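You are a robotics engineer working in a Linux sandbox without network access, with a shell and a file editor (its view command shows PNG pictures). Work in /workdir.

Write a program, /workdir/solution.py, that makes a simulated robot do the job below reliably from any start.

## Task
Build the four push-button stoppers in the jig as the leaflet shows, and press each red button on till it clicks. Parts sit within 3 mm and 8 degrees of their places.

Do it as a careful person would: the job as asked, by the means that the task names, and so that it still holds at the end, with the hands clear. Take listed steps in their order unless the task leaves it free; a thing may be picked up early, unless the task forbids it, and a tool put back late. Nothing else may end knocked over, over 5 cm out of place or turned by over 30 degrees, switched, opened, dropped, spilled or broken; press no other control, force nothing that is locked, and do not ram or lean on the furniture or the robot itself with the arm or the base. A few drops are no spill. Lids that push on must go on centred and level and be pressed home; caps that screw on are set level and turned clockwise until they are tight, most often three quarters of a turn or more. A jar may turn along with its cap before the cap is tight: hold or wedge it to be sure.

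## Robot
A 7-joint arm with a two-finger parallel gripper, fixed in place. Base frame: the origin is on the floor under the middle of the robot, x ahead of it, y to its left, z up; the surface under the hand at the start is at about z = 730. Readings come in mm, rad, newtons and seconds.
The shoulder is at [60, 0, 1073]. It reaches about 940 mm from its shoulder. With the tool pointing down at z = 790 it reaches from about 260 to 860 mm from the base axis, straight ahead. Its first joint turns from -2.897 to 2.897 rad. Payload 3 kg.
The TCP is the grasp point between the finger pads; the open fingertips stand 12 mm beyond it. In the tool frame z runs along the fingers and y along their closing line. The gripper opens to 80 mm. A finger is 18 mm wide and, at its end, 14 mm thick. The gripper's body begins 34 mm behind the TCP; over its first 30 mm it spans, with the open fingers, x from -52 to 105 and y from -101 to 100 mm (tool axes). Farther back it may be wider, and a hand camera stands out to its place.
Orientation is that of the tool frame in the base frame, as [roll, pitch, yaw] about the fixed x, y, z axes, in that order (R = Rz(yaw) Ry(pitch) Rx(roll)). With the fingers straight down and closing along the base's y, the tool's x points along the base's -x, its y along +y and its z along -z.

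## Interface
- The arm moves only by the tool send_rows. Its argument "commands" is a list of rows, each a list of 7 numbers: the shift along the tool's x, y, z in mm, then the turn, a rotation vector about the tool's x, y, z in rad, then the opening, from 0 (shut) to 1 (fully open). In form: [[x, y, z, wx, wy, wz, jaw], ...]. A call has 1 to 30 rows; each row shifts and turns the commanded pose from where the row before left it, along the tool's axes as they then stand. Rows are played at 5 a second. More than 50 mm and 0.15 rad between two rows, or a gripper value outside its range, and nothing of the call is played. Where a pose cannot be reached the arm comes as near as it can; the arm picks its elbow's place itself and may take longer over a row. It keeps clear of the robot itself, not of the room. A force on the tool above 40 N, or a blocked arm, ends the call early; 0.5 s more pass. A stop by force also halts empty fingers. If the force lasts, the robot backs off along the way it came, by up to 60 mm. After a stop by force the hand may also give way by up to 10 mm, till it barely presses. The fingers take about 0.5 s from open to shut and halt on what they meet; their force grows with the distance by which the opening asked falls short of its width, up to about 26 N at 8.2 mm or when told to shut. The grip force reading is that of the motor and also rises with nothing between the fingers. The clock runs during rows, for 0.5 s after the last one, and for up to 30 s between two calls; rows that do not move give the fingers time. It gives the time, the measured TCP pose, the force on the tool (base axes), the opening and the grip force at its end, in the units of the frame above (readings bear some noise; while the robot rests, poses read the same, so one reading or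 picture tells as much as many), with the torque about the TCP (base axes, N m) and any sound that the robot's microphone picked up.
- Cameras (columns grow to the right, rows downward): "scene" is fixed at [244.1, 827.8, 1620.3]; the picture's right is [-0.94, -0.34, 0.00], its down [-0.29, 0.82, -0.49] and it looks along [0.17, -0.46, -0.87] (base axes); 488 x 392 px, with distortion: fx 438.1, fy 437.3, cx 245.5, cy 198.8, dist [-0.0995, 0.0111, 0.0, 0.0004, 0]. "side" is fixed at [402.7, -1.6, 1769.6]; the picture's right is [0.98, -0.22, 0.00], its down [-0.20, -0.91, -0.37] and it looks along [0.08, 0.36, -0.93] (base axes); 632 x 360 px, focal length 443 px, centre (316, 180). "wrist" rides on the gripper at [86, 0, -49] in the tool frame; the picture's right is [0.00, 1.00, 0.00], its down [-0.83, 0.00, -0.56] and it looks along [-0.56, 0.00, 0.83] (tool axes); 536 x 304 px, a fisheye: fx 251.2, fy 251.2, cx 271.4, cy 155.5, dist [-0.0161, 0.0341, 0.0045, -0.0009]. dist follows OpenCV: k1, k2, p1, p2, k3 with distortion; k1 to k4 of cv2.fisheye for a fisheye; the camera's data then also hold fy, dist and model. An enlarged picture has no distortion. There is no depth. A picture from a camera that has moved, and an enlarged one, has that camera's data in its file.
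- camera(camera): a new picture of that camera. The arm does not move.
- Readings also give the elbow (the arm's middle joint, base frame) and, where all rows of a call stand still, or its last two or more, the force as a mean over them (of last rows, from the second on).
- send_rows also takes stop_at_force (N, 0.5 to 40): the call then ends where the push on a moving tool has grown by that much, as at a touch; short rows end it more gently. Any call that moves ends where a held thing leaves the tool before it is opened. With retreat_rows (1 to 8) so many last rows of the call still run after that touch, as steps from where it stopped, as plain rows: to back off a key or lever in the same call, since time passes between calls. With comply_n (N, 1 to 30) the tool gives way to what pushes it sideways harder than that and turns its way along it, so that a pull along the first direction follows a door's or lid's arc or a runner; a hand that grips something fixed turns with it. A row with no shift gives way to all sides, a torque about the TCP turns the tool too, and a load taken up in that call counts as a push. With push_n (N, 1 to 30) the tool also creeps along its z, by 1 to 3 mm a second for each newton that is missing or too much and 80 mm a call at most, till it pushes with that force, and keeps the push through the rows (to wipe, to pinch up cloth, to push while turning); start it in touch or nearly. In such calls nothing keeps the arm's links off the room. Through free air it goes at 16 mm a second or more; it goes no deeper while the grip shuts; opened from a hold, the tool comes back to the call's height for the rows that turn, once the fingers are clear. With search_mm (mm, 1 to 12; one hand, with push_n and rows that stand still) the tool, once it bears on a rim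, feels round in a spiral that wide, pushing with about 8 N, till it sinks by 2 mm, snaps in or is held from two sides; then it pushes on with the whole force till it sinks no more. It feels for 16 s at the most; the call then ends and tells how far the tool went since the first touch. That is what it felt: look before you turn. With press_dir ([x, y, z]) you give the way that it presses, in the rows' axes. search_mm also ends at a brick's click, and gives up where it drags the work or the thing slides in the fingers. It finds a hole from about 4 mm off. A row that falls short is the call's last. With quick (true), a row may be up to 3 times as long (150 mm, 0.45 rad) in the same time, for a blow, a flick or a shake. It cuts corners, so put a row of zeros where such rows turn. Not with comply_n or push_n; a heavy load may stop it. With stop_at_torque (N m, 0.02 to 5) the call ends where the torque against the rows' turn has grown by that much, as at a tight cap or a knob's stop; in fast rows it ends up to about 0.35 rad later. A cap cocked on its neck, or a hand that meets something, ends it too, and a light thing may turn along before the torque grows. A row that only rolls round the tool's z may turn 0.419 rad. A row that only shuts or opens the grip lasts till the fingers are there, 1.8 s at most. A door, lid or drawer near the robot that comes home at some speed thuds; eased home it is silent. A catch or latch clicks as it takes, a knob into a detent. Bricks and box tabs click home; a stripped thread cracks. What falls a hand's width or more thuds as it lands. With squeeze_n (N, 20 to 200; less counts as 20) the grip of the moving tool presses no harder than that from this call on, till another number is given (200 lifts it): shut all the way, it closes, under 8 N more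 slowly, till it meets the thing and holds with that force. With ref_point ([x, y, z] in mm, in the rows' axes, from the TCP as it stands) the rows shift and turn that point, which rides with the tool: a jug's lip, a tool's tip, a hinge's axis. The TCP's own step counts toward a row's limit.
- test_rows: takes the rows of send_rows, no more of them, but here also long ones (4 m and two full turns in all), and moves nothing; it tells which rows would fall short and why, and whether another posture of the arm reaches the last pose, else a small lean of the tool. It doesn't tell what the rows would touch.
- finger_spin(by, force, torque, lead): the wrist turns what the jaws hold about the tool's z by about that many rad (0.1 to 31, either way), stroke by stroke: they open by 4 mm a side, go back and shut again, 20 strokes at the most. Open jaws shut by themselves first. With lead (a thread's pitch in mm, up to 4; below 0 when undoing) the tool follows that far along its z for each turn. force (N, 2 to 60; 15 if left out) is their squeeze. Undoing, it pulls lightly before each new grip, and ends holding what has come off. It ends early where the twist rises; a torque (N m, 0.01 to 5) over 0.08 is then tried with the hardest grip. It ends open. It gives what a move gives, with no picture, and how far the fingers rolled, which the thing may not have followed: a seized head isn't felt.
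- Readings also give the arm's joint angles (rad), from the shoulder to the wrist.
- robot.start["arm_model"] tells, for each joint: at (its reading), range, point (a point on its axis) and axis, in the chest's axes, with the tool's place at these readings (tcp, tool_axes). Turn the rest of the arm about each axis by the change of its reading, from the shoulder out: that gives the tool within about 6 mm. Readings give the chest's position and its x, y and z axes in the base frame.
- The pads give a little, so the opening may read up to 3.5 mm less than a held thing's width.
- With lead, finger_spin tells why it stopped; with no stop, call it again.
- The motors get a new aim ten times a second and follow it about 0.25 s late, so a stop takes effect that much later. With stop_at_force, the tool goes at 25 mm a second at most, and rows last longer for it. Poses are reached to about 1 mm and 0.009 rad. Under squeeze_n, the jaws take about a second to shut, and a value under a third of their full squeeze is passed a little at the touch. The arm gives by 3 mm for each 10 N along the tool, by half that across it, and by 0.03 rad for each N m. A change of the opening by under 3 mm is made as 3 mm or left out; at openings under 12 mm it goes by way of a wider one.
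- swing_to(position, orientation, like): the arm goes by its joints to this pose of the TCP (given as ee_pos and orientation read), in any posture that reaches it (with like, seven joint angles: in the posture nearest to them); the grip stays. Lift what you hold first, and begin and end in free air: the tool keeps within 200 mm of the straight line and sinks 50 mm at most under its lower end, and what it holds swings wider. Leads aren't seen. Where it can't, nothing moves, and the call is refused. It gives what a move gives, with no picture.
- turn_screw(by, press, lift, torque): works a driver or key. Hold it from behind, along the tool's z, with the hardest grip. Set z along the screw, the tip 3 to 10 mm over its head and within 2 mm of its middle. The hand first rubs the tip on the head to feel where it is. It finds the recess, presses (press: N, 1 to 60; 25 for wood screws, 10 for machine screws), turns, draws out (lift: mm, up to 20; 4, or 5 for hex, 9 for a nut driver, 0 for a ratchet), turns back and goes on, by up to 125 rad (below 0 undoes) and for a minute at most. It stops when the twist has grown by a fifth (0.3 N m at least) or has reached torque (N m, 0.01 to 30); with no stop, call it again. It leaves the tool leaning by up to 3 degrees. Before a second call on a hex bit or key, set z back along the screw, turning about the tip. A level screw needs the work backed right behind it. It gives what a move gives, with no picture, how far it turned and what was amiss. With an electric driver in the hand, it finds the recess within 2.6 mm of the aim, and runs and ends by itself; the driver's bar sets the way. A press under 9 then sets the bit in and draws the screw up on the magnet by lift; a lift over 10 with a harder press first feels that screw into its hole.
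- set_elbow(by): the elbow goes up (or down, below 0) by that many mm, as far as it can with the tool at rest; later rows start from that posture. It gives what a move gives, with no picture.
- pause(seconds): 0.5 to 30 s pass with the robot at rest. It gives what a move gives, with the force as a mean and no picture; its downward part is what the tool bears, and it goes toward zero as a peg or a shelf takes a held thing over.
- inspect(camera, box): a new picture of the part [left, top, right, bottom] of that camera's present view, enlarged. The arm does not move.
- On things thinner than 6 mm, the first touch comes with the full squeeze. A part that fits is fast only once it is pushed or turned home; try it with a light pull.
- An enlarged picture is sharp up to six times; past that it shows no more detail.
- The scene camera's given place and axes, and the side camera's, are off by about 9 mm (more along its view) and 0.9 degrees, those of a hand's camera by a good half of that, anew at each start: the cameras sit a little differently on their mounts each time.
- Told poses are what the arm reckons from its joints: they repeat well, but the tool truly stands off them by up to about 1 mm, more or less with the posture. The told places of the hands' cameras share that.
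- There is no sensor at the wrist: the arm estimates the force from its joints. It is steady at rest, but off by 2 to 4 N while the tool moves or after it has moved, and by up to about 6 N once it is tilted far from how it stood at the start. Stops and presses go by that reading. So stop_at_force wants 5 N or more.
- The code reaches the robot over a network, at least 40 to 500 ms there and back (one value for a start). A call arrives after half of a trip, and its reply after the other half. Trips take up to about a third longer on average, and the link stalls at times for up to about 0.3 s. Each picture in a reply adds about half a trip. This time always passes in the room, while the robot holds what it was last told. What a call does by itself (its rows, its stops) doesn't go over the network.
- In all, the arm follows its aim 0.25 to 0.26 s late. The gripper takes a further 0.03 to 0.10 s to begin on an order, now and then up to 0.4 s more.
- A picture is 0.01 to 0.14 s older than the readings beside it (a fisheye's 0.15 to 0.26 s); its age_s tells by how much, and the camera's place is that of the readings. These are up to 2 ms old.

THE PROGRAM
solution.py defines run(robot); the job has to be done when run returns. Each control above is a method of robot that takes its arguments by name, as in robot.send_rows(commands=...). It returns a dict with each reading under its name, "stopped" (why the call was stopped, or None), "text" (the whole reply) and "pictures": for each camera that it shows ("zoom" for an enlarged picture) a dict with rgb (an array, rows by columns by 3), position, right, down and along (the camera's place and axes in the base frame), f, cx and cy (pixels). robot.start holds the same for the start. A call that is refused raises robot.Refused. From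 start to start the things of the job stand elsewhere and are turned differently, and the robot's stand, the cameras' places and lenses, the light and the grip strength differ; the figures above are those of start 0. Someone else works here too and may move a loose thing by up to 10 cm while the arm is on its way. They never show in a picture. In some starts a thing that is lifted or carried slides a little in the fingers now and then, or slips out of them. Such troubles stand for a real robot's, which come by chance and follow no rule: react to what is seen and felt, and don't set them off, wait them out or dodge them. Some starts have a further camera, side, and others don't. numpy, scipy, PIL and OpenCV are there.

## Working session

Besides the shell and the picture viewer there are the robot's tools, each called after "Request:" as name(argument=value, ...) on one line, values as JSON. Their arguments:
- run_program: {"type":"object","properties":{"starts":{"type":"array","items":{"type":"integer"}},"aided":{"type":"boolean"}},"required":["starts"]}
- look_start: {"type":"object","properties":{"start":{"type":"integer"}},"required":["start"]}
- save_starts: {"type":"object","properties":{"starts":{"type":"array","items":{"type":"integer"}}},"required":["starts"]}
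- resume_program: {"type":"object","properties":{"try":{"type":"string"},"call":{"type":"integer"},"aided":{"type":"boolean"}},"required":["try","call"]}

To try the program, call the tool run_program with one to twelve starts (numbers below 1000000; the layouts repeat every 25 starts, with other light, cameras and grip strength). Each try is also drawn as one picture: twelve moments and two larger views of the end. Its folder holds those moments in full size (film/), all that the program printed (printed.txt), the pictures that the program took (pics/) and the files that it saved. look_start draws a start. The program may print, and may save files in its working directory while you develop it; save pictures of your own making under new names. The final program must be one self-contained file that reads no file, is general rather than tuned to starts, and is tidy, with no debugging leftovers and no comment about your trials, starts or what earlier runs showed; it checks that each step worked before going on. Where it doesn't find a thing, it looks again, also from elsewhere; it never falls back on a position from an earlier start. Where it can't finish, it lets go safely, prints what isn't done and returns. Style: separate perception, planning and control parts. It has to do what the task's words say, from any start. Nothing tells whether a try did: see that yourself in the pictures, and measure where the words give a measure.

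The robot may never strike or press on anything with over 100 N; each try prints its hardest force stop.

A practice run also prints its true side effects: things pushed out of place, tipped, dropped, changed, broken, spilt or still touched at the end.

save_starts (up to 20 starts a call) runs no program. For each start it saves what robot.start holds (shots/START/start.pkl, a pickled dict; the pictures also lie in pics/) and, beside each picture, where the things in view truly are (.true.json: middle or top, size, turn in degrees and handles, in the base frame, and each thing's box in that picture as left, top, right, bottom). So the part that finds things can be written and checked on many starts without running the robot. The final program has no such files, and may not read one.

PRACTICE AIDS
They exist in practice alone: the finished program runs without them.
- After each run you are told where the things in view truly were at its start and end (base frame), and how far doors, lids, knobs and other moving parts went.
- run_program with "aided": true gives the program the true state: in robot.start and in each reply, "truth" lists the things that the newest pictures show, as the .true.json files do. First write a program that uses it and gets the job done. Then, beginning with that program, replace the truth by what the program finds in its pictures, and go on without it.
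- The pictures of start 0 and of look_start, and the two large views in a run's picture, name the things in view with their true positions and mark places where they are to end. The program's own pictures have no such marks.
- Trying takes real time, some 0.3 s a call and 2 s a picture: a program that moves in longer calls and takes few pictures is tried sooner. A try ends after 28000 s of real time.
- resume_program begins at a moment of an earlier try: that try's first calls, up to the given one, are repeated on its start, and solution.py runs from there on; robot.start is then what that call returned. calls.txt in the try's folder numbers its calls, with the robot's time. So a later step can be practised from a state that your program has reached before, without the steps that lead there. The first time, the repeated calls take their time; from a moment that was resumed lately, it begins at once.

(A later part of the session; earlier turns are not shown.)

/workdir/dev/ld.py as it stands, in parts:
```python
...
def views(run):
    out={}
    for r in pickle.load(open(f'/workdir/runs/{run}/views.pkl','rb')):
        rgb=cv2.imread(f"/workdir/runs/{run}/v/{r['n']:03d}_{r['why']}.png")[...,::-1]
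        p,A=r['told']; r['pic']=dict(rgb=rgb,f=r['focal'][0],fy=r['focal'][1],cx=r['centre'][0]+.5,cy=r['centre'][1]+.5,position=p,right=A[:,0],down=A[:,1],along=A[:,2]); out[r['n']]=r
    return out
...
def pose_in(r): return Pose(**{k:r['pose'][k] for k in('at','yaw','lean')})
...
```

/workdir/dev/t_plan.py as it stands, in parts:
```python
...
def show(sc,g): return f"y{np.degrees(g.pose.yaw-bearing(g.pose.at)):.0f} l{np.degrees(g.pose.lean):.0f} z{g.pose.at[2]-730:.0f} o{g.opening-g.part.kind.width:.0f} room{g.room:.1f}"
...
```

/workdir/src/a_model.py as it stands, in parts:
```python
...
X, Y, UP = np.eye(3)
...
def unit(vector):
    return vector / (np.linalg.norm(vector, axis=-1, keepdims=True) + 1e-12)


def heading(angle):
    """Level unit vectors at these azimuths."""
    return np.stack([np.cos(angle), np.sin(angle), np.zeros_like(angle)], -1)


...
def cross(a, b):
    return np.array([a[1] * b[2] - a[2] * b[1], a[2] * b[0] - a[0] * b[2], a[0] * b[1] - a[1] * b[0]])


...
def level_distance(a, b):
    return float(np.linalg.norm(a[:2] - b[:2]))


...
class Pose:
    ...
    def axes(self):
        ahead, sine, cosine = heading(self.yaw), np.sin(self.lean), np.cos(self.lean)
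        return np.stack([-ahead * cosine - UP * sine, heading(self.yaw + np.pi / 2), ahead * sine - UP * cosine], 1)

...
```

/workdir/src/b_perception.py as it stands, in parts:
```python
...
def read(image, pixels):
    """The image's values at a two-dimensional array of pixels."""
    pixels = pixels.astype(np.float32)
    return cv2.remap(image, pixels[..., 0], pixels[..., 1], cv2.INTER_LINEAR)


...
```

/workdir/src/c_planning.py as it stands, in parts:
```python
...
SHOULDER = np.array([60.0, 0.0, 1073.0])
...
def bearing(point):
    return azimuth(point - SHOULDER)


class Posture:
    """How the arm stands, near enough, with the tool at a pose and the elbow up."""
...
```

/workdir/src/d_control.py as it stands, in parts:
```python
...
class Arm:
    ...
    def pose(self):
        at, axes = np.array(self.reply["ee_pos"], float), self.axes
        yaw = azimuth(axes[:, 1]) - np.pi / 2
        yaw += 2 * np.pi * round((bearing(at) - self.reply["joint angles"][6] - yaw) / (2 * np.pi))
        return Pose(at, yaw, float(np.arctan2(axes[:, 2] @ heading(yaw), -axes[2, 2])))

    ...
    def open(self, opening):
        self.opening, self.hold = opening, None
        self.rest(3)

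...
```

Request:
run_program(starts=[0,2,3], aided=true)

```text
start 0: the program ran to its end; ended at 229 s after 131 calls; force stops 0; side effects: st valve3 is still touched; picture: runs/016_start0/film.png
truly, at the start (base frame, mm): valve stem middle [357.0, 590.0, 758.0], turned -42.0 degrees; valve seal middle [430.0, 669.0, 734.0], turned -120.0 degrees; cream stopper body middle [813.0, 130.0, 749.0], turned -165.0 degrees; button spring middle [258.0, 310.0, 737.0], turned -58.0 degrees; valve stem middle [296.0, 657.0, 758.0], turned 26.0 degrees; valve seal middle [459.0, 531.0, 734.0], turned -71.0 degrees; black stopper body middle [721.0, 66.0, 749.0], turned 72.0 degrees; button spring middle [664.0, 178.0, 737.0], turned -172.0 degrees; valve stem middle [444.0, 290.0, 758.0], turned 174.0 degrees; valve seal middle [198.0, 479.0, 734.0], turned 156.0 degrees; black stopper body middle [632.0, 339.0, 749.0], turned 25.0 degrees; button spring middle [351.0, 342.0, 737.0], turned -41.0 degrees; valve stem middle [282.0, 424.0, 758.0], turned 54.0 degrees; valve seal middle [138.0, 543.0, 734.0], turned -73.0 degrees; cream stopper body middle [546.0, 62.0, 749.0], turned 38.0 degrees; button spring middle [464.0, 105.0, 737.0], turned 72.0 degrees
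truly, at the end (base frame, mm): valve stem middle [357.0, 590.0, 758.0], turned -42.0 degrees; valve seal middle [430.0, 669.0, 734.0], turned -120.0 degrees; cream stopper body middle [813.0, 130.0, 749.0], turned -165.0 degrees; button spring middle [258.0, 310.0, 737.0], turned -58.0 degrees; valve stem middle [296.0, 657.0, 758.0], turned 26.0 degrees; valve seal middle [459.0, 531.0, 734.0], turned -71.0 degrees; black stopper body middle [721.0, 66.0, 749.0], turned 72.0 degrees; button spring middle [664.0, 178.0, 737.0], turned -172.0 degrees; valve stem middle [444.0, 290.0, 758.0], turned 174.0 degrees; valve seal middle [198.0, 479.0, 734.0], turned 156.0 degrees; black stopper body middle [632.0, 339.0, 749.0], turned 25.0 degrees; button spring middle [351.0, 342.0, 737.0], turned -41.0 degrees; valve stem middle [268.0, 411.0, 1035.0], turned 61.0 degrees; valve seal middle [138.0, 543.0, 734.0], turned -73.0 degrees; cream stopper body middle [546.0, 62.0, 749.0], turned 38.0 degrees; button spring middle [464.0, 105.0, 737.0], turned 72.0 degrees
~~~~~~^^^^^^^^^^^^^^^^^^^^^^^^^^^^^^^^^
  File "solution.py", line 1253, in send
    self.reply = self.robot.send_rows(commands=[[*map(float, row), jaw] for row in rows], **options)
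                 ~~~~~~~~~~~~~~~~~~~~^^^^^^^^^^^^^^^^^^^^^^^^^^^^^^^^^^^^^^^^^^^^^^^^^^^^^^^^^^^^^^^
  File "solution.py", line 1722, in g
    l = f(**k); _N[0] += 1
           ~~~~~~~~~~~~^^
Refused: row 1 steps farther than a row can; nothing moved

start 2: the program ran to its end; ended at 587 s after 279 calls; force stops 0; side effects: none; picture: runs/016_start2/film.png
truly, at the start (base frame, mm): valve stem middle [311.0, 598.0, 758.0], turned 56.0 degrees; valve seal middle [302.0, 293.0, 734.0], turned -135.0 degrees; cream stopper body middle [679.0, 275.0, 749.0], turned -128.0 degrees; button spring middle [377.0, 587.0, 737.0], turned -92.0 degrees; valve stem middle [184.0, 466.0, 758.0], turned -135.0 degrees; valve seal middle [232.0, 351.0, 734.0], turned -95.0 degrees; black stopper body middle [460.0, 131.0, 749.0], turned -30.0 degrees; button spring middle [489.0, 222.0, 737.0], turned -130.0 degrees; valve stem middle [128.0, 446.0, 758.0], turned -69.0 degrees; valve seal middle [509.0, 449.0, 734.0], turned 101.0 degrees; black stopper body middle [378.0, 347.0, 749.0], turned 133.0 degrees; button spring middle [615.0, 356.0, 737.0], turned -123.0 degrees; valve stem middle [169.0, 590.0, 758.0], turned 106.0 degrees; valve seal middle [301.0, 399.0, 734.0], turned -27.0 degrees; cream stopper body middle [594.0, -23.0, 749.0], turned 43.0 degrees; push button middle [713.0, 217.0, 739.0], turned 31.0 degrees
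truly, at the end (base frame, mm): valve stem middle [402.0, 444.0, 768.0], turned 59.0 degrees; valve seal middle [300.0, 282.0, 734.0], turned -164.0 degrees; cream stopper body middle [401.0, 445.0, 772.0], turned -142.0 degrees; button spring middle [403.0, 444.0, 782.0], turned -91.0 degrees; valve stem middle [225.0, 484.0, 758.0], turned -161.0 degrees; valve seal middle [232.0, 351.0, 734.0], turned -95.0 degrees; black stopper body middle [460.0, 131.0, 749.0], turned -30.0 degrees; button spring middle [489.0, 222.0, 737.0], turned -130.0 degrees; valve stem middle [128.0, 446.0, 758.0], turned -69.0 degrees; valve seal middle [402.0, 444.0, 749.0], turned 104.0 degrees; black stopper body middle [378.0, 347.0, 749.0], turned 133.0 degrees; button spring middle [615.0, 356.0, 737.0], turned -123.0 degrees; valve stem middle [169.0, 590.0, 758.0], turned 106.0 degrees; valve seal middle [301.0, 399.0, 734.0], turned -27.0 degrees; cream stopper body middle [594.0, -23.0, 749.0], turned 43.0 degrees; button spring middle [636.0, 178.0, 737.0], turned 147.0 degrees
Not done: stem: None; seal: None; cream body: None; spring: None; button: None

start 3: the program ran to its end; ended at 1509 s after 685 calls; force stops 0; side effects: none; picture: runs/016_start3/film.png
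truly, at the start (base frame, mm): valve stem middle [445.0, -132.0, 758.0], turned -5.0 degrees; valve seal middle [524.0, -116.0, 734.0], turned 12.0 degrees; cream stopper body middle [712.0, -240.0, 749.0], turned 45.0 degrees; button spring middle [525.0, 44.0, 737.0], turned -37.0 degrees; valve stem middle [715.0, -125.0, 758.0], turned 72.0 degrees; valve seal middle [454.0, 45.0, 734.0], turned 45.0 degrees; black stopper body middle [419.0, -356.0, 749.0], turned 82.0 degrees; button spring middle [489.0, -402.0, 737.0], turned 100.0 degrees; valve stem middle [672.0, 71.0, 758.0], turned 32.0 degrees; valve seal middle [502.0, -243.0, 734.0], turned 161.0 degrees; black stopper body middle [506.0, -605.0, 749.0], turned -64.0 degrees; button spring middle [710.0, -304.0, 737.0], turned -55.0 degrees; valve stem middle [699.0, 174.0, 758.0], turned 53.0 degrees; valve seal middle [574.0, 119.0, 734.0], turned -83.0 degrees; cream stopper body middle [775.0, -530.0, 749.0], turned -72.0 degrees; button spring middle [500.0, -351.0, 737.0], turned 72.0 degrees
truly, at the end (base frame, mm): valve stem middle [440.0, -222.0, 758.0], turned -6.0 degrees; valve seal middle [598.0, -121.0, 749.0], turned -138.0 degrees; cream stopper body middle [598.0, -121.0, 772.0], turned 132.0 degrees; button spring middle [597.0, -121.0, 782.0], turned -1.0 degrees; valve stem middle [598.0, -121.0, 768.0], turned 111.0 degrees; valve seal middle [454.0, 45.0, 734.0], turned 45.0 degrees; black stopper body middle [419.0, -356.0, 749.0], turned 82.0 degrees; button spring middle [489.0, -402.0, 737.0], turned 100.0 degrees; valve stem middle [672.0, 71.0, 758.0], turned 32.0 degrees; valve seal middle [502.0, -243.0, 734.0], turned 161.0 degrees; black stopper body middle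 [506.0, -605.0, 749.0], turned -64.0 degrees; button spring middle [599.0, -122.0, 795.0], turned -57.0 degrees; valve stem middle [699.0, 174.0, 758.0], turned 53.0 degrees; valve seal middle [574.0, 119.0, 734.0], turned -83.0 degrees; cream stopper body middle [775.0, -530.0, 749.0], turned -72.0 degrees; button spring middle [692.0, -126.0, 737.0], turned 124.0 degrees
Not done: stem: None; seal: None; cream body: None; spring: None; button: it would not go in
```

```bash
cd /workdir; cat > dev/show.sh <<'EOF'
show() { awk -v a="#$2 " -v b="#$3 " 'index($0,a){p=1} p{print} index($0,b){exit}' runs/$1/log.txt | sed 's/; the commanded pose.*//; s/ \[[0-9.]*, [0-9.]*, [0-9.]*\]$//; s/^ *//' | grep -v "^[<>] \(look_over\|sight\|travel\)" | cut -c1-${4:-170}; }
brief() { awk -v a="#$2 " -v b="#$3 " 'BEGIN{p=(a=="# ")} index($0,a){p=1} /^ *#[0-9]/{n=$1} p&&(!/^ *#[0-9]/||/stopped|heard/){sub(/^ */,""); print n, $0} index($0,b){exit}' runs/$1/log.txt | sed 's/; the commanded pose.*//; s/ \[[0-9.]*, [0-9.]*, [0-9.]*\]$//; s/: the force on the tool changed by as much as was asked//' | grep -v " [<>] \(look_over\|sight\|travel\|seek\|study\|attempt\|fetch\|check_hold\|insert\|confirm\|add\) *\(\[\|True\|<\)" | cut -c1-${4:-150}; }
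EOF
. dev/show.sh; brief 016_start0 42 200 | head -60; tail -22 runs/016_start0/log.txt | head -8 | cut -c1-200
```

```text
#42 > take [<G <stem [282.4, 423.7, 730.1] ax s0.88> <P [282.4, 423.7, 768.1] y47 l-45> o30 r22.0>]
#44 fit <stem [282.2, 424.0, 730.1] ax s0.79> moved [-0.22, 0.31, 0.0]  TRUE[-0.2, 0.0, -0.1]
#49 < take True
#49 INJ tip stem 100
#49 > put_down []
#56 > miss [stem, [273.45, 422.13, 750.12]]
#58 suspects [[242.13, 391.36, 742.0], [390.32, 437.31, 740.92], [433.46, 391.87, 753.35], [391.55, 481.17, 740.34], [346.33, 437.26, 749.78]]
#64 fallen <stem [260.8, 411.5, 746.8] ax[-0.67, -0.72, -0.21] s0.80> TRUE[-0.1, -0.4, -0.9]
#64 > take [<G <stem [260.8, 411.5, 746.8] ax[-0.67, -0.72, -0.21] s0.80> <P [242.1, 391.4, 753.6] y49 l35> o30 r9.0>]
#66 fit <stem [260.7, 411.3, 746.8] ax[-0.67, -0.72, -0.21] s0.90> moved [-0.1, -0.15, 0.0]  TRUE[0.0, -0.3, -0.9]
#69 > miss [stem, [242.0, 391.29, 740.94]]
#71 suspects [[240.55, 390.65, 748.6], [344.29, 436.32, 750.93], [387.17, 434.17, 738.73], [426.49, 394.25, 742.56]]
#77 fallen <stem [260.5, 411.2, 747.0] ax[-0.67, -0.71, -0.21] s0.89> TRUE[0.2, -0.2, -1.0]
#77 < take False
#77 > take [<G <stem [260.5, 411.2, 747.0] ax[-0.67, -0.71, -0.21] s0.89> <P [241.8, 391.2, 746.3] y49 l25> o30 r9.6>]
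#79 fit <stem [260.4, 411.6, 747.0] ax[-0.67, -0.71, -0.21] s0.92> moved [-0.05, 0.35, 0.0]  TRUE[0.2, -0.6, -1.0]
#84 < take True
#84 > put_down []
#90 ! travel Trouble('the hand could not get to where it was wanted')
#90 ! put_down Trouble('the hand could not get to where it was wanted')
#90 ! fetch Trouble('the hand could not get to where it was wanted')
#90 ! attempt Trouble('the hand could not get to where it was wanted')
#90 > put_down []
#96 ! travel Trouble('the hand could not get to where it was wanted')
#96 ! put_down Trouble('the hand could not get to where it was wanted')
#96 ! attempt Trouble('the hand could not get to where it was wanted')
#96 > put_down []
#102 ! travel Trouble('the hand could not get to where it was wanted')
#102 ! put_down Trouble('the hand could not get to where it was wanted')
#102 ! attempt Trouble('the hand could not get to where it was wanted')
#102 > put_down []
#108 ! travel Trouble('the hand could not get to where it was wanted')
#108 ! put_down Trouble('the hand could not get to where it was wanted')
#108 ! attempt Trouble('the hand could not get to where it was wanted')
#108 > put_down []
#114 ! travel Trouble('the hand could not get to where it was wanted')
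#114 ! put_down Trouble('the hand could not get to where it was wanted')
#114 ! attempt Trouble('the hand could not get to where it was wanted')
#114 > put_down []
#120 ! travel Trouble('the hand could not get to where it was wanted')
#120 ! put_down Trouble('the hand could not get to where it was wanted')
#120 ! attempt Trouble('the hand could not get to where it was wanted')
#120 < add the hand could not get to where it was wanted
#120 > withdraw []
#120 > put_down []
#126 ! travel Trouble('the hand could not get to where it was wanted')
#126 ! put_down Trouble('the hand could not get to where it was wanted')
#130 ! withdraw Refused('row 1 steps farther than a row can; nothing moved')
#130 Traceback (most recent call last):
#130 File "solution.py", line 1782, in run
#130 try: _run(_Spy(robot))
#130 ~~~~^^^^^^^^^^^^^
#130 File "solution.py", line 1698, in run
#130 builder.withdraw()
#130 ~~~~~~~~~~~~~~~~^^
#130 File "solution.py", line 1735, in g
#130 try: r = f(self, *a, **k)
#130 ~^^^^^^^^^^^^^^^
#130 File "solution.py", line 1686, in withdraw
#130 arm.lower(arm.pose.moved((self.scene.jig.table - arm.hold.part(arm.pose).bottom) * UP), 2, 6)
  File "solution.py", line 1686, in withdraw
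    arm.lower(arm.pose.moved((self.scene.jig.table - arm.hold.part(arm.pose).bottom) * UP), 2, 6)
    ~~~~~~~~~^^^^^^^^^^^^^^^^^^^^^^^^^^^^^^^^^^^^^^^^^^^^^^^^^^^^^^^^^^^^^^^^^^^^^^^^^^^^^^^^^^^^
  File "solution.py", line 1289, in lower
    self.move([pose], step, stop_at_force=force)
    ~~~~~~~~~^^^^^^^^^^^^^^^^^^^^^^^^^^^^^^^^^^^
  File "solution.py", line 1276, in move
    if not self.send(rows + [np.zeros(6)], **options):
```

```bash
cd /workdir; . dev/show.sh; sed -n '/^ *#67 /,/^ *#69 /p;/^ *#84 /,/^ *#91 /p' runs/016_start0/log.txt | sed 's/^ *//' | cut -c1-260; python3 - <<'EOF'
exec(open('dev/ld.py').read())
V=views('016_start0')
for n in V:
    if n>=50: print(n,V[n]['why'],np.round(V[n]['q'],2),round(np.degrees(V[n]['pose']['yaw'])),round(np.degrees(V[n]['pose']['lean'])))
EOF
grep -n "^8[5-7]\b" runs/016_start0/calls.txt | cut -c1-200
```

```text
#67 t118.5 n2  [241.8, 392.7, 828.7] F [-2.1, 1.5, 1.5] w 29.5 0.0
#68 t119.9 n16 {'stop_at_force': 9} [242.1, 394.3, 818.7] F [-1.9, 2.1, -1.8] w 29.5 0.1 out of reach, approached as far as the arm can: row 4 (row 4: joint 6 at its end (1 is at the shoulder); short by 4.0 mm and 0.0 rad)
#69 t120.8 n2  [241.3, 394.3, 820.2] F [-1.7, 1.6, -1.6] w 29.5 0.0 out of reach, approached as far as the arm can: row 1 (row 1: joint 6 at its end (1 is at the shoulder); short by 8.0 mm and 0.035 rad)
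#84 t162.5 n5  [242.1, 391.1, 819.8] F [-0.7, 2.1, -0.4] w 10.5 26.2
< take True
> put_down []
> travel [<P [262.9, 440.6, 836.8] y49 l-55>]
#85 t164.9 n14  [253.5, 415.9, 836.3] F [-1.4, 2.2, 1.1] w 10.5 26.2 out of reach, approached as far as the arm can: row 8 (row 8: joint 1, 2 at its end (1 is at the shoulder); short by 5.0 mm and 0.122 rad)
#86 t166.2 n3  [253.4, 415.2, 866.3] F [-0.5, 2.1, 2.3] w 10.5 26.2
#87 t167.1 n7  [253.4, 415.3, 866.3] F [-0.5, 2.0, 2.4] w 10.5 25.7 out of reach, approached as far as the arm can: row 1 (row 1: joint 1 at its end (1 is at the shoulder); short by 7.0 mm and 0.105 rad)
#88 t168.3 n3  [253.1, 415.3, 896.7] F [-0.5, 1.7, 1.3] w 10.5 26.1
#89 t169.2 n7  [254.4, 416.0, 895.7] F [-2.3, 0.8, 0.4] w 10.5 26.1 out of reach, approached as far as the arm can: row 1 (row 1: joint 1 at its end (1 is at the shoulder); short by 10.0 mm and 0.105 rad)
#90 t170.5 n3  [254.2, 415.8, 925.8] F [-1.1, -0.7, 0.2] w 10.5 26.0
! travel Trouble('the hand could not get to where it was wanted')
! put_down Trouble('the hand could not get to where it was wanted')
! fetch Trouble('the hand could not get to where it was wanted')
! attempt Trouble('the hand could not get to where it was wanted')
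> attempt [A, stem]
> put_down []
> travel [<P [262.9, 440.6, 836.8] y50 l-55>]
#91 t171.6 n7  [254.2, 416.3, 922.1] F [1.7, -1.0, 0.6] w 10.5 26.2 out of reach, approached as far as the arm can: row 1 (row 1: joint 1 at its end (1 is at the shoulder); short by 12.0 mm and 0.087 rad)
51 look_over [ 1.72  0.45 -0.5   2.76  0.11 -0.56  0.38] 48 35
58 look_over [ 2.11 -0.   -1.01  2.34  0.08  1.03  0.26] 45 -14
61 study [ 1.87  0.17 -0.71  2.64  0.29  0.38 -1.29] 125 0
64 study [ 2.44  0.4  -1.15  2.57  0.78  0.53  1.05] -25 0
66 look_over [ 2.    0.46 -0.74  2.85 -0.   -0.58  0.57] 47 34
71 look_over [ 2.46 -0.46 -1.32  2.46 -0.4   1.08  0.67] 45 -14
74 study [ 2.81 -0.48 -1.84  2.6  -0.91  0.61  0.1 ] 95 0
77 study [ 2.86 -0.59 -1.83  2.56 -1.    0.68  2.07] -12 0
79 look_over [ 2.74 -0.93 -1.85  2.64 -2.02  0.83  1.62] 49 25
85:85 164.9 s send_rows
86:86 166.2 s send_rows
87:87 167.1 s send_rows
```

```bash
cd /workdir; cat dev/fk.py | head -40; python3 - <<'EOF'
import pickle,glob,numpy as np
d=pickle.load(open(glob.glob('shots/*/start.pkl')[0],'rb'))['arm_model']
print({k:v for k,v in d.items() if k!='joints'})
for j in d['joints']: print(j)
for run in sorted(glob.glob('runs/01[56]*')):
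    R=pickle.load(open(run+'/views.pkl','rb')); Q=np.array([r['q'] for r in R]); print(run,'min',Q.min(0).round(2),'max',Q.max(0).round(2))
EOF
```

```text
import pickle,numpy as np
from scipy.spatial.transform import Rotation as Rot
am=pickle.load(open('/workdir/shots/0/start.pkl','rb'))['arm_model']
def fk(q):
    R=np.eye(3); t=np.array([0,0,1073.]); P=[];A=[]
    for p,a,q0,qq in zip(am['point'],am['axis'],am['at'],q):
        p=R@p+t; a=R@a; P.append(p);A.append(a); M=Rot.from_rotvec(a/np.linalg.norm(a)*(qq-q0)).as_matrix(); R=M@R; t=M@(t-p)+p
    return np.array(P),np.array(A),R@am['tcp']+t,R@np.array(am['tool_axes']).T
{'at': [0.03316, -0.19426, 0.00698, 2.32059, 0.00192, 1.01491, 0.04049], 'range': [[-2.86234, 2.86234], [-1.72788, 1.72788], [-2.86234, 2.86234], [0.10472, 3.03687], [-2.86234, 2.86234], [-0.57596, 3.12414], [-3.64774, 2.07694]], 'point': [[60.0, 0.0, 0.0], [60.0, 0.0, 0.0], [-1.0, -2.0, 310.1], [79.9, 1.2, 326.0], [449.4, 15.9, 193.6], [449.4, 15.9, 193.6], [537.4, 19.4, 86.6]], 'axis': [[0.0, 0.0, 1.0], [-0.0332, 0.9995, 0.0], [-0.193, -0.0064, 0.9812], [-0.0401, 0.9992, -0.0014], [0.849, 0.0333, -0.5273], [-0.0391, 0.9992, 0.0002], [0.0004, 0.0002, -1.0]], 'slides': [False, False, False, False, False, False, False], 'tcp': [537.4, 19.4, -13.4], 'tool_axes': [[-1.0, 0.0013, -0.0004], [0.0013, 1.0, 0.0002], [0.0004, 0.0002, -1.0]]}Traceback (most recent call last):
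  File "<stdin>", line 4, in <module>
KeyError: 'joints'
```

```bash
cd /workdir; cat > /tmp/t4.py <<'EOF'
exec(open('dev/ld.py').read()); from fk import fk
def swivel(q):
    P,A,t,R=fk(q); w=unit(P[4]-SHOULDER); e=P[3]-SHOULDER; e=e-w*(e@w); up=unit(UP-w*w[2]); return np.degrees(np.arctan2(e@np.cross(up,w),e@up)),np.linalg.norm(e)*up[2]-e[2]
for run in sorted(glob.glob('runs/01[56]*')):
    R=pickle.load(open(run+'/views.pkl','rb')); Q=np.array([r['q'] for r in R]); S=np.array([swivel(q) for q in Q]); print(run,'min',Q.min(0).round(2),'max',Q.max(0).round(2)); print('  ',*[f'{s:.0f}' for s in S[::max(1,len(S)//40),0]],'low',S[:,1].max().round())
EOF
python3 /tmp/t4.py; grep -c "out of reach" runs/01[56]*/log.txt
```

```text
runs/015_start0 min [ 0.18 -0.4  -0.58  1.12 -0.42 -0.01 -2.91] max [1.68 1.11 0.15 2.8  0.55 1.57 1.23]
   16 4 4 4 0 10 -12 -12 3 3 1 1 2 2 13 13 4 7 6 6 7 7 8 8 7 9 9 9 11 8 8 5 9 8 6 9 9 27 11 11 11 9 8 8 12 8 8 21 9 8 26 10 9 5 8 8 2 10 10 15 11 11 6 12 12 -5 9 9 15 9 8 11 9 9 -3 9 13 13 low 15.0
runs/015_start1 min [ 0.76 -0.58 -1.08  0.99 -0.78 -0.08 -2.6 ] max [ 2.09  1.24 -0.12  2.99  0.92  1.46  1.41]
   12 -0 -2 -15 2 -2 -5 10 5 8 9 2 11 15 18 12 13 16 13 16 19 18 17 11 18 17 35 19 18 3 8 9 6 13 4 10 11 4 15 16 low 44.0
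runs/015_start10 min [ 0.01 -0.2  -0.37  0.83 -0.33  0.02 -1.31] max [1.11 1.29 0.55 2.68 0.2  1.68 1.33]
   -6 -3 -2 2 -13 -5 -4 -4 -10 -8 -8 -5 -7 -5 -4 -7 -7 -6 -6 -5 -4 -7 -6 20 -7 -7 -7 -9 -4 -9 -8 -10 -8 -8 -10 2 -9 -8 -11 -10 -7 low 5.0
runs/015_start2 min [ 0.62 -0.41 -0.66  1.52 -0.42  0.   -2.76] max [ 1.74  0.86 -0.1   2.8   0.62  1.56  1.23]
   14 3 3 4 -0 11 -13 -13 4 4 0 0 2 2 14 14 10 9 8 6 10 9 4 12 12 10 14 13 18 12 11 8 13 12 5 15 15 5 17 17 20 14 14 11 15 15 10 16 16 17 17 17 19 15 15 4 16 15 13 16 16 19 18 17 24 16 15 11 16 15 23 16 16 13 18 17 low 19.0
runs/015_start4 min [ 0.09 -0.06 -0.21  0.6  -0.91  0.1  -2.87] max [1.11 1.3  0.4  2.49 0.22 1.92 1.27]
   -5 -4 -3 1 0 -1 -4 -9 -3 -5 -7 -5 -7 -4 -2 -4 -4 -3 -5 -3 -2 -2 -3 -3 -3 -1 10 -0 -1 -0 -0 -1 -7 0 -2 -2 -1 1 -1 1 0 low 5.0
runs/015_start6 min [-0.07 -0.34 -0.57  0.89 -0.37  0.04 -2.15] max [1.2  1.29 0.35 2.76 0.77 1.55 1.25]
   -7 -2 -0 -3 -3 -0 0 6 1 0 1 -0 3 7 2 -0 -2 1 -1 -1 0 -0 1 2 5 1 3 1 -7 -3 -3 -2 -4 -4 -3 -3 -4 -2 -5 -5 -3 -5 2 -6 low 11.0
runs/016_start0 min [ 0.88 -0.93 -1.85  1.49 -2.02 -0.58 -1.48] max [ 2.86  0.66 -0.34  2.85  0.78  1.57  2.07]
   15 3 4 5 -0 13 -16 -16 6 6 1 1 4 4 21 21 16 13 -0 6 21 19 -27 -27 -32 -52 low 116.0
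runs/016_start2 min [-0.96 -0.43 -1.23  1.36 -2.76 -0.4  -2.58] max [2.5  1.17 1.67 2.85 2.35 1.88 2.07]
   15 3 2 4 -1 13 -16 -16 6 6 1 1 4 4 21 21 14 16 -7 10 24 20 32 39 35 35 6 1 7 1 1 -43 -22 -32 -29 -29 -28 -26 -29 -26 -27 -13 -49 -17 -49 6 -22 -16 -16 -26 13 -29 -11 -23 -11 -21 -3 -22 -16 -16 -17 -25 -40 -44 -57 -56 -55 low 111.0
runs/016_start3 min [-1.74 -0.27 -1.91  1.3  -2.73 -0.11 -3.55] max [1.73 1.06 1.36 2.84 2.45 1.85 2.09]
   8 2 -8 23 -0 -0 2 -29 -39 -39 -21 -24 -35 -0 -0 -3 -3 0 1 9 5 15 6 -1 11 10 30 47 -3 2 1 -2 0 1 0 0 0 1 -2 0 0 0 -0 low 101.0
runs/015_start0/log.txt:0
runs/015_start1/log.txt:0
runs/015_start10/log.txt:0
runs/015_start2/log.txt:0
runs/015_start4/log.txt:1
runs/015_start6/log.txt:0
runs/016_start0/log.txt:35
runs/016_start2/log.txt:0
runs/016_start3/log.txt:0
```

```bash
cd /workdir; cat >> /tmp/t4.py <<'EOF'
print()
def ab(pose):
    along=pose.axes[:,2]; P=Posture(pose); w=P.balls[5]; f=unit(P.balls[5]-P.balls[-1]); o=heading(bearing(w)); l=np.cross(UP,o); n=np.cross(l,f); return along@n,along@l
for run in ('016_start2','016_start3'):
    R=pickle.load(open('runs/'+run+'/views.pkl','rb')); k=0
    for r in R[16:]:
        p=pose_in(r); s=swivel(r['q'])[0]
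        if abs(p.lean)>.4 or abs(r['q'][4])>1.2:
            k+=1
            if k<22: print(run[-1],r['n'],f"r{level_distance(p.at,SHOULDER):.0f} y{np.degrees(p.yaw-bearing(p.at)):.0f} l{np.degrees(p.lean):.0f} ab{np.round(ab(p),2)} sw{s:.0f}",np.round(r['q'],1))
EOF
python3 /tmp/t4.py | sed -n '/^$/,$p'
```

```text
2 44 r483 y-30 l-45 ab[0.95 0.27] sw14 [ 1.6  0.6 -0.4  1.9  0.5  1.5  0.1]
2 51 r450 y16 l35 ab[-0.52  0.17] sw16 [ 2.2  0.4 -0.9  2.5  2.3  0.4 -2.3]
2 65 r458 y11 l35 ab[-0.55  0.12] sw20 [ 2.3  0.4 -0.9  2.5  2.4  0.4 -2.2]
2 72 r514 y-34 l-55 ab[0.93 0.35] sw32 [ 1.6  0.9 -0.7  1.6  0.8  1.9  0. ]
2 97 r379 y115 l-45 ab[-0.02 -0.69] sw6 [ 1.7  0.2 -0.6  2.7 -1.5  0.7 -0.4]
2 105 r367 y71 l32 ab[0.09 0.53] sw1 [ 0.8  0.1 -0.1  2.7  1.3  0.6 -2.6]
2 119 r370 y71 l25 ab[0.1  0.42] sw-43 [-0.9  0.8  1.2  2.8 -1.1  0.3 -0.8]
2 126 r371 y93 l-48 ab[ 0.36 -0.71] sw-22 [ 0.1  0.4  1.   2.6 -1.3  1.3 -0.3]
2 152 r677 y80 l-45 ab[ 0.7  -0.66] sw-28 [ 0.2  1.   0.6  1.4 -1.2  1.5 -0.7]
2 156 r678 y80 l-45 ab[ 0.7  -0.66] sw-29 [ 0.2  1.   0.6  1.4 -1.2  1.5 -0.7]
2 178 r594 y0 l35 ab[-0.38  0.  ] sw6 [ 0.6  0.6 -0.2  2.4 -0.3 -0.4  0.3]
2 200 r439 y-85 l-45 ab[0.48 0.66] sw-26 [0.  0.6 0.9 2.4 0.4 0.7 0.8]
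2 220 r400 y-34 l20 ab[-0.14 -0.21] sw-3 [ 1.   0.1  0.3  2.7 -1.6  0.2  2. ]
2 245 r444 y-90 l-45 ab[0.42 0.68] sw-17 [-0.4  0.5  0.7  2.4  0.7  0.7  0.7]
2 252 r447 y0 l35 ab[-0.63  0.  ] sw-25 [-0.6  0.5  1.   2.5 -2.5  0.3  2.1]
2 260 r452 y185 l-45 ab[-0.81  0.11] sw-44 [-0.9  0.8  1.2  2.6 -2.8  0.5 -1.2]
2 270 r560 y-8 l-0 ab[0.51 0.  ] sw-56 [-0.2  1.1  1.2  2.1 -1.2  1.1  0.9]
2 278 r560 y-8 l-0 ab[0.51 0.  ] sw-55 [-0.2  1.   1.2  2.1 -1.2  1.   0.9]
3 44 r407 y20 l-45 ab[ 0.96 -0.18] sw13 [ 0.3  0.5 -0.5  2.1  0.   1.3 -0.3]
3 51 r409 y20 l35 ab[-0.54  0.22] sw1 [-0.2  0.2 -0.1  2.6  2.4  0.3 -2.7]
3 65 r415 y16 l35 ab[-0.57  0.18] sw-29 [-1.7  0.6  1.1  2.6 -2.7  0.2  1.9]
3 75 r443 y60 l-55 ab[ 0.79 -0.57] sw-31 [-1.1  0.7  0.9  2.1 -1.   1.7 -0.1]
3 99 r478 y15 l35 ab[-0.49  0.16] sw-40 [-1.6  0.8  1.   2.4 -2.3  0.3  1.4]
3 107 r525 y14 l-50 ab[ 0.98 -0.14] sw-39 [-0.6  1.   0.8  1.5 -0.7  1.9  0.2]
3 121 r513 y15 l25 ab[-0.21  0.12] sw-20 [-0.9  0.6  0.7  2.3 -1.7  0.1  1.1]
3 130 r514 y15 l-48 ab[ 0.99 -0.15] sw-33 [-0.5  0.9  0.7  1.6 -0.6  1.7  0.2]
3 159 r695 y-85 l-45 ab[0.66 0.68] sw-35 [-1.   1.1  0.7  1.4  0.2  1.1  1.2]
3 169 r546 y-40 l37 ab[-0.18 -0.41] sw35 [ 1.1  0.7 -1.1  2.3 -1.2 -0.1  2.1]
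3 177 r547 y-50 l-45 ab[0.87 0.46] sw-0 [-0.1  0.7  0.   1.7  0.5  1.4  0.5]
3 202 r533 y-60 l-55 ab[0.8  0.59] sw-3 [-0.3  0.7  0.1  1.8  0.6  1.5  0.5]
3 231 r396 y30 l-45 ab[ 0.91 -0.26] sw3 [-0.1  0.4 -0.1  2.2 -0.2  1.2 -0.2]
3 345 r387 y10 l-45 ab[ 0.96 -0.09] sw14 [ 0.4  0.5 -0.5  2.2  0.1  1.3 -0.3]
3 352 r371 y10 l35 ab[-0.67  0.16] sw30 [ 1.4  0.5 -1.3  2.8  2.5  0.6 -2.1]
3 364 r377 y-92 l0 ab[ 0.33 -0.  ] sw47 [ 1.6  0.8 -1.5  2.7  1.3  0.9  0.8]
3 367 r377 y190 l25 ab[ 0.75 -0.06] sw18 [ 0.8  0.4 -0.9  2.5  0.3  0.9 -3.6]
3 377 r379 y144 l32 ab[0.78 0.26] sw11 [ 0.4  0.3 -0.6  2.4  0.5  1.  -3. ]
```

```bash
cd /workdir; . dev/show.sh; brief 016_start2 42 300 140 | grep -v "take True\|> put_down\| fit <"
```

```text
#42 > take [<G <stem [183.8, 467.0, 730.1] ax s0.93> <P [183.8, 467.0, 768.1] y45 l-45> o30 r20.6>]
#49 INJ tip stem 100
#53 #53 t75.5 n14 {'stop_at_force': 6} [203.3, 427.0, 752.3] F [0.1, -1.8, 1.7] w 10.6 35.9 stopped in row 14
#55 > miss [stem, [203.36, 435.81, 750.1]]
#57 suspects [[204.74, 434.18, 743.75], [134.36, 452.52, 720.35], [376.54, 428.57, 746.41]]
#63 fallen <stem [207.9, 461.3, 746.7] ax[-0.08, -0.97, -0.21] s0.86> TRUE[0.3, -0.0, -0.7]
#63 > take [<G <stem [207.9, 461.3, 746.7] ax[-0.08, -0.97, -0.21] s0.86> <P [205.7, 434.0, 753.6] y82 l35> o30 r7.5>]
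#76 > take [<G <stem [311.4, 598.1, 730.1] ax s0.90> <P [311.4, 598.1, 768.1] y42 l0> o30 r30.0>]
#86 held <stem [401.2, 444.6, 765.0] ax s0.69> moved [-0.18, 1.19, -0.22] TRUE[-0.3, -0.7, 0.0]
#95 > take [<G <seal [301.7, 292.5, 730.1] ax s0.86> <P [301.7, 292.5, 746.4] y165 l-45> o48 r8.8>]
#103 INJ tip seal 90
#107 #107 t186.2 n14 {'stop_at_force': 6} [308.1, 270.3, 748.7] F [1.3, -1.3, 0.3] w 26.7 17.9 stopped in row 14
#109 > miss [seal, [302.23, 280.17, 744.88]]
#111 suspects [[303.29, 277.13, 748.04], [487.22, 325.28, 748.35], [383.13, 431.56, 745.78]]
#117 fallen <seal [302.3, 281.7, 745.2] ax[0.49, -0.87, 0.0] s0.90> TRUE[0.5, 0.2, -0.2]
#117 > take [<G <seal [302.3, 281.7, 745.2] ax[0.49, -0.87, 0.0] s0.90> <P [304.5, 277.8, 746.2] y119 l25> o48 r14.6>]
#130 > take [<G <seal [508.9, 448.8, 730.1] ax s0.97> <P [508.9, 448.8, 743.8] y40 l0> o48 r12.0>]
#143 held <seal [402.7, 444.5, 812.9] ax s0.87> moved [-1.17, -0.01, -0.88] TRUE[-0.7, -0.5, 0.6]
#150 > take [<G <cream body [678.7, 275.3, 730.1] ax s0.74> <P [678.7, 275.3, 760.1] y104 l-45> o68 r10.6>]
#152 > miss [cream body, [678.68, 275.3, 749.06]]
#154 < take False
#154 > take [<G <cream body [678.8, 275.4, 730.1] ax s0.75> <P [678.8, 275.4, 760.1] y104 l-45> o68 r10.6>]
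#156 > miss [cream body, [678.78, 275.42, 749.06]]
#158 suspects [[563.64, 280.61, 728.24], [557.85, 279.88, 739.57], [663.68, 275.36, 749.08], [509.31, 325.9, 749.03], [559.46, 282.95, 748.4
#164 fallen None 
#172 fallen None 
#178 fallen None 
#178 < seek False
#178 < take False
#178 > take [<G <cream body [678.8, 275.5, 730.1] ax s0.76> <P [678.8, 275.5, 760.1] y59 l0> o68 r9.6>]
#191 held <cream body [401.2, 443.3, 812.2] ax s0.73> moved [0.1, -0.24, -0.07] TRUE[-0.2, -0.3, -0.2]
#198 > take [<G <spring [203.1, 414.2, 730.1] ax s0.60> <P [203.1, 414.2, 746.4] y-14 l-45> o34 r8.5>]
#200 > miss [spring, [203.05, 414.19, 736.86]]
#202 suspects [[241.38, 509.34, 734.06], [338.81, 435.28, 737.74], [134.36, 433.84, 742.08]]
#208 fallen None 
#214 fallen None 
#220 fallen None 
#220 < seek False
#220 < take False
#220 > take [<G <spring [377.5, 587.6, 730.1] ax s0.90> <P [377.5, 587.6, 744.6] y47 l0> o34 r30.0>]
#233 held <spring [401.8, 443.8, 812.3] ax s0.64> moved [0.38, -0.74, -0.13] TRUE[0.2, 0.2, -0.1]
#243 > take [<G <button [423.8, 254.4, 730.1] ax s0.94> <P [423.8, 254.4, 747.6] y-55 l-45> o52 r6.7>]
#250 INJ tip button 90
#256 > miss [button, [429.49, 265.92, 748.39]]
#258 > take [<G <button [427.6, 263.8, 730.1] ax s0.52> <P [427.6, 263.8, 747.6] y221 l-45> o52 r4.6>]
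#260 < take False
#260 > take [<G <button [574.6, 411.8, 730.1] ax s0.93> <P [574.6, 411.8, 747.6] y44 l0> o52 r14.8>]
#270 held <button [401.3, 444.4, 811.7] ax s0.82> moved [-0.03, 0.09, -0.05] 
#271 > press_on [A]
#273 #273 t580.6 n10 {'push_n': 11} [401.6, 444.4, 806.7] F [1.3, -1.3, 9.7] w 32.8 36.1 heard: snap
#273 < press_on True
#278 > withdraw []
#279 real 784 cpu 141
```

```bash
cd /workdir; . dev/show.sh; brief 016_start3 42 420 150 | grep -v "take True\|> put_down\| fit <\|seek False" | sed 's/suspects \(\[\[[^]]*\]\).*/suspects \1/'
```

```text
#42 > take [<G <stem [445.1, -131.5, 730.7] ax s0.79> <P [445.1, -131.5, 768.7] y1 l-45> o30 r17.1>]
#49 INJ tip stem 100
#55 > miss [stem, [452.99, -145.27, 750.77]]
#57 suspects [[445.79, -150.99, 742.69]
#63 fallen <stem [473.2, -152.8, 747.4] ax[-0.98, 0.06, -0.21] s0.80> TRUE[0.2, 0.1, -1.5]
#63 > take [<G <stem [473.2, -152.8, 747.4] ax[-0.98, 0.06, -0.21] s0.80> <P [445.8, -151.1, 754.2] y-5 l35> o30 r9.0>]
#79 > take [<G <stem [716.0, -124.0, 730.7] ax s0.86> <P [716.0, -124.0, 768.7] y4 l0> o30 r30.0>]
#89 held <stem [597.6, -121.3, 766.3] ax s0.75> moved [-0.13, -1.0, -0.13] TRUE[0.3, 0.3, -1.3]
#97 > take [<G <seal [524.0, -115.5, 730.7] ax s0.98> <P [524.0, -115.5, 747.2] y1 l35> o48 r2.0>]
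#105 INJ tip seal 90
#111 > miss [seal, [572.87, -5.16, 747.41]]
#113 suspects [[574.56, -4.68, 744.93]
#119 fallen <seal [578.3, -4.1, 745.5] ax[-0.97, -0.23, 0.0] s0.93> TRUE[0.1, 0.1, -0.5]
#119 > take [<G <seal [578.3, -4.1, 745.5] ax[-0.97, -0.23, 0.0] s0.93> <P [573.9, -5.1, 746.9] y15 l25> o48 r10.7>]
#134 > take [<G <seal [574.2, -4.9, 730.7] ax s0.00> <P [574.2, -4.9, 744.4] y4 l0> o48 r10.1>]
#147 held <seal [599.6, -119.6, 814.1] ax s0.54> moved [-1.13, 0.65, -1.2] TRUE[-1.6, 0.6, 0.4]
#157 > take [<G <cream body [712.3, -239.8, 730.7] ax s0.80> <P [712.3, -239.8, 760.7] y-105 l-45> o68 r10.0>]
#167 INJ tip cream body 90
#173 > miss [cream body, [612.85, 14.87, 754.8]]
#175 > take [<G <cream body [607.6, 15.8, 730.7] ax s0.53> <P [607.6, 15.8, 760.7] y-48 l-45> o68 r12.9>]
#177 > miss [cream body, [607.62, 15.75, 749.73]]
#179 < take False
#179 > take [<G <cream body [605.2, 16.6, 730.7] ax s0.53> <P [605.2, 16.6, 760.7] y-3 l0> o68 r30.0>]
#181 > miss [cream body, [605.23, 16.57, 749.73]]
#183 < take False
#183 > take [<G <cream body [607.3, 15.6, 730.7] ax s0.55> <P [607.3, 15.6, 760.7] y-3 l0> o68 r28.9>]
#185 > miss [cream body, [607.31, 15.6, 749.73]]
#187 suspects [[616.44, 11.24, 752.22]
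#193 fallen <cream body [630.3, 0.2, 751.3] ax[-0.79, 0.58, 0.21] s0.80> TRUE[-0.3, -0.2, -1.4]
#193 < take False
#193 > take [<G <cream body [630.3, 0.2, 751.3] ax[-0.79, 0.58, 0.21] s0.80> <P [607.8, 16.6, 757.4] y-35 l15> o68 r14.4>]
#206 > take [<G <cream body [593.9, 12.4, 730.7] ax s0.00> <P [593.9, 12.4, 760.7] y-4 l0> o68 r26.5>]
#219 held <cream body [597.4, -120.7, 812.4] ax s0.70> moved [0.24, 0.6, 0.1] TRUE[-0.5, 0.7, -0.4]
#229 > take [<G <spring [426.6, -149.1, 730.7] ax s0.63> <P [426.6, -149.1, 747.1] y8 l-45> o34 r8.4>]
#231 > miss [spring, [426.57, -149.14, 737.53]]
#233 suspects [[576.43, -122.75, 739.78]
#239 fallen <spring [586.0, -118.9, 757.2] ax[-0.99, 0.16, -0.04] s0.44> 
#239 < take False
#239 > take [<G <spring [527.4, 43.8, 730.7] ax s0.56> <P [527.4, 43.8, 745.2] y0 l0> o34 r30.0>]
#249 held <spring [597.1, -121.2, 812.4] ax s0.68> moved [0.49, -0.53, -0.33] TRUE[-0.0, 0.2, -1.2]
#261 < confirm False
#261 > miss [spring, [597.97, -120.64, 740.73]]
#263 suspects [[597.71, -120.95, 788.56]
#269 fallen <spring [598.4, -119.6, 776.9] ax[-0.29, -0.03, 0.96] s0.62> TRUE[1.6, -0.2, -1.4]
#269 < attempt False
#269 > take [<G <spring [710.4, -303.9, 730.7] ax s0.85> <P [710.4, -303.9, 745.2] y-0 l0> o34 r24.5>]
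#280 held <spring [597.0, -121.7, 812.5] ax s0.70> moved [0.38, -0.5, -0.13] TRUE[0.0, 0.7, -1.3]
#292 < confirm False
#292 > miss [spring, [597.97, -120.64, 740.73]]
#294 suspects [[577.39, -121.34, 739.88]
#300 fallen <spring [583.4, -125.7, 746.2] ax[0.64, 0.3, 0.71] s0.68> 
#300 < attempt False
#300 > take [<G <spring [500.7, -350.2, 730.7] ax s0.99> <P [500.7, -350.2, 745.2] y-3 l0> o34 r9.9>]
#312 held <spring [596.9, -119.1, 812.4] ax s0.57> moved [0.75, 0.25, 0.19] TRUE[1.2, -0.9, -24.2] [16.0, 16.0, 14.0] TRUE[0.2, 0.1, -0.2]
#317 #317 t646.3 n6 {'stop_at_force': 7} [598.8, -119.6, 815.8] F [1.4, 1.8, 4.9] w 15.5 21.1 stopped in row 3
#319 held <spring [597.2, -120.1, 812.4] ax s0.55> moved [-1.17, 0.39, -0.3] TRUE[1.0, 0.1, -24.2] [16.0, 16.0, 14.0] TRUE[-1.0, 0.1, -0.2]
#324 #324 t656.0 n6 {'stop_at_force': 7} [596.8, -120.6, 815.8] F [0.5, -1.3, 4.4] w 15.5 20.8 stopped in row 3
#326 held <spring [595.9, -119.5, 811.2] ax s0.55> moved [-0.03, -0.19, 0.42] TRUE[3.3, -0.5, -23.0] [16.0, 16.0, 14.0] TRUE[-0.7, 0.5, 1.0]
#331 #331 t666.1 n6 {'stop_at_force': 7} [596.6, -119.6, 815.7] F [0.8, 0.6, 3.4] w 15.5 20.6 stopped in row 3
#332 < insert False
#343 > take [<G <button [440.5, -71.1, 730.7] ax s0.81> <P [440.5, -71.1, 748.2] y-1 l-45> o52 r11.1>]
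#350 INJ tip button 90
#356 > miss [button, [432.92, -65.28, 748.78]]
#358 suspects [[431.59, -58.97, 747.55]
#364 fallen <button [439.4, -59.7, 747.9] ax[-1.0, -0.01, 0.0] s0.93> 
#364 > take [<G <button [439.4, -59.7, 747.9] ax[-1.0, -0.01, 0.0] s0.93> <P [430.9, -59.8, 747.9] y181 l25> o52 r14.2>]
#372 INJ tip button 180
#375 ! travel Trouble('the hand could not get to where it was wanted')
#375 ! put_down Trouble('the hand could not get to where it was wanted')
#375 INJ failed Trouble('the hand could not get to where it was wanted')
#381 > miss [button, [432.92, -65.28, 747.95]]
#383 suspects [[425.96, -66.11, 747.34]
#389 fallen None 
#389 > take [<G <button [696.3, -387.0, 730.7] ax s0.91> <P [696.3, -387.0, 748.2] y4 l0> o52 r30.0>]
#399 held <button [601.1, -120.4, 812.8] ax s0.88> moved [0.07, -0.13, -0.36] 
#403 > press_on [A]
#404 #404 t829.3 n8 {'stop_at_force': 6} [601.1, -120.4, 818.9] F [-0.3, 1.6, 2.8] w 33.0 20.5 stopped in row 4
#407 < press_on False
#409 held <button [598.6, -119.0, 809.7] ax[0.04, -0.0, 1.0] s0.87> moved [-0.15, 0.06, -0.91] 
#413 > press_on [A]
#414 #414 t859.0 n8 {'stop_at_force': 6} [601.0, -120.3, 818.8] F [0.8, 0.2, 2.8] w 33.0 20.8 stopped in row 4
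#417 < press_on False
#419 held <button [599.8, -118.9, 809.6] ax s0.87> moved [0.24, -0.41, -0.19] 
```

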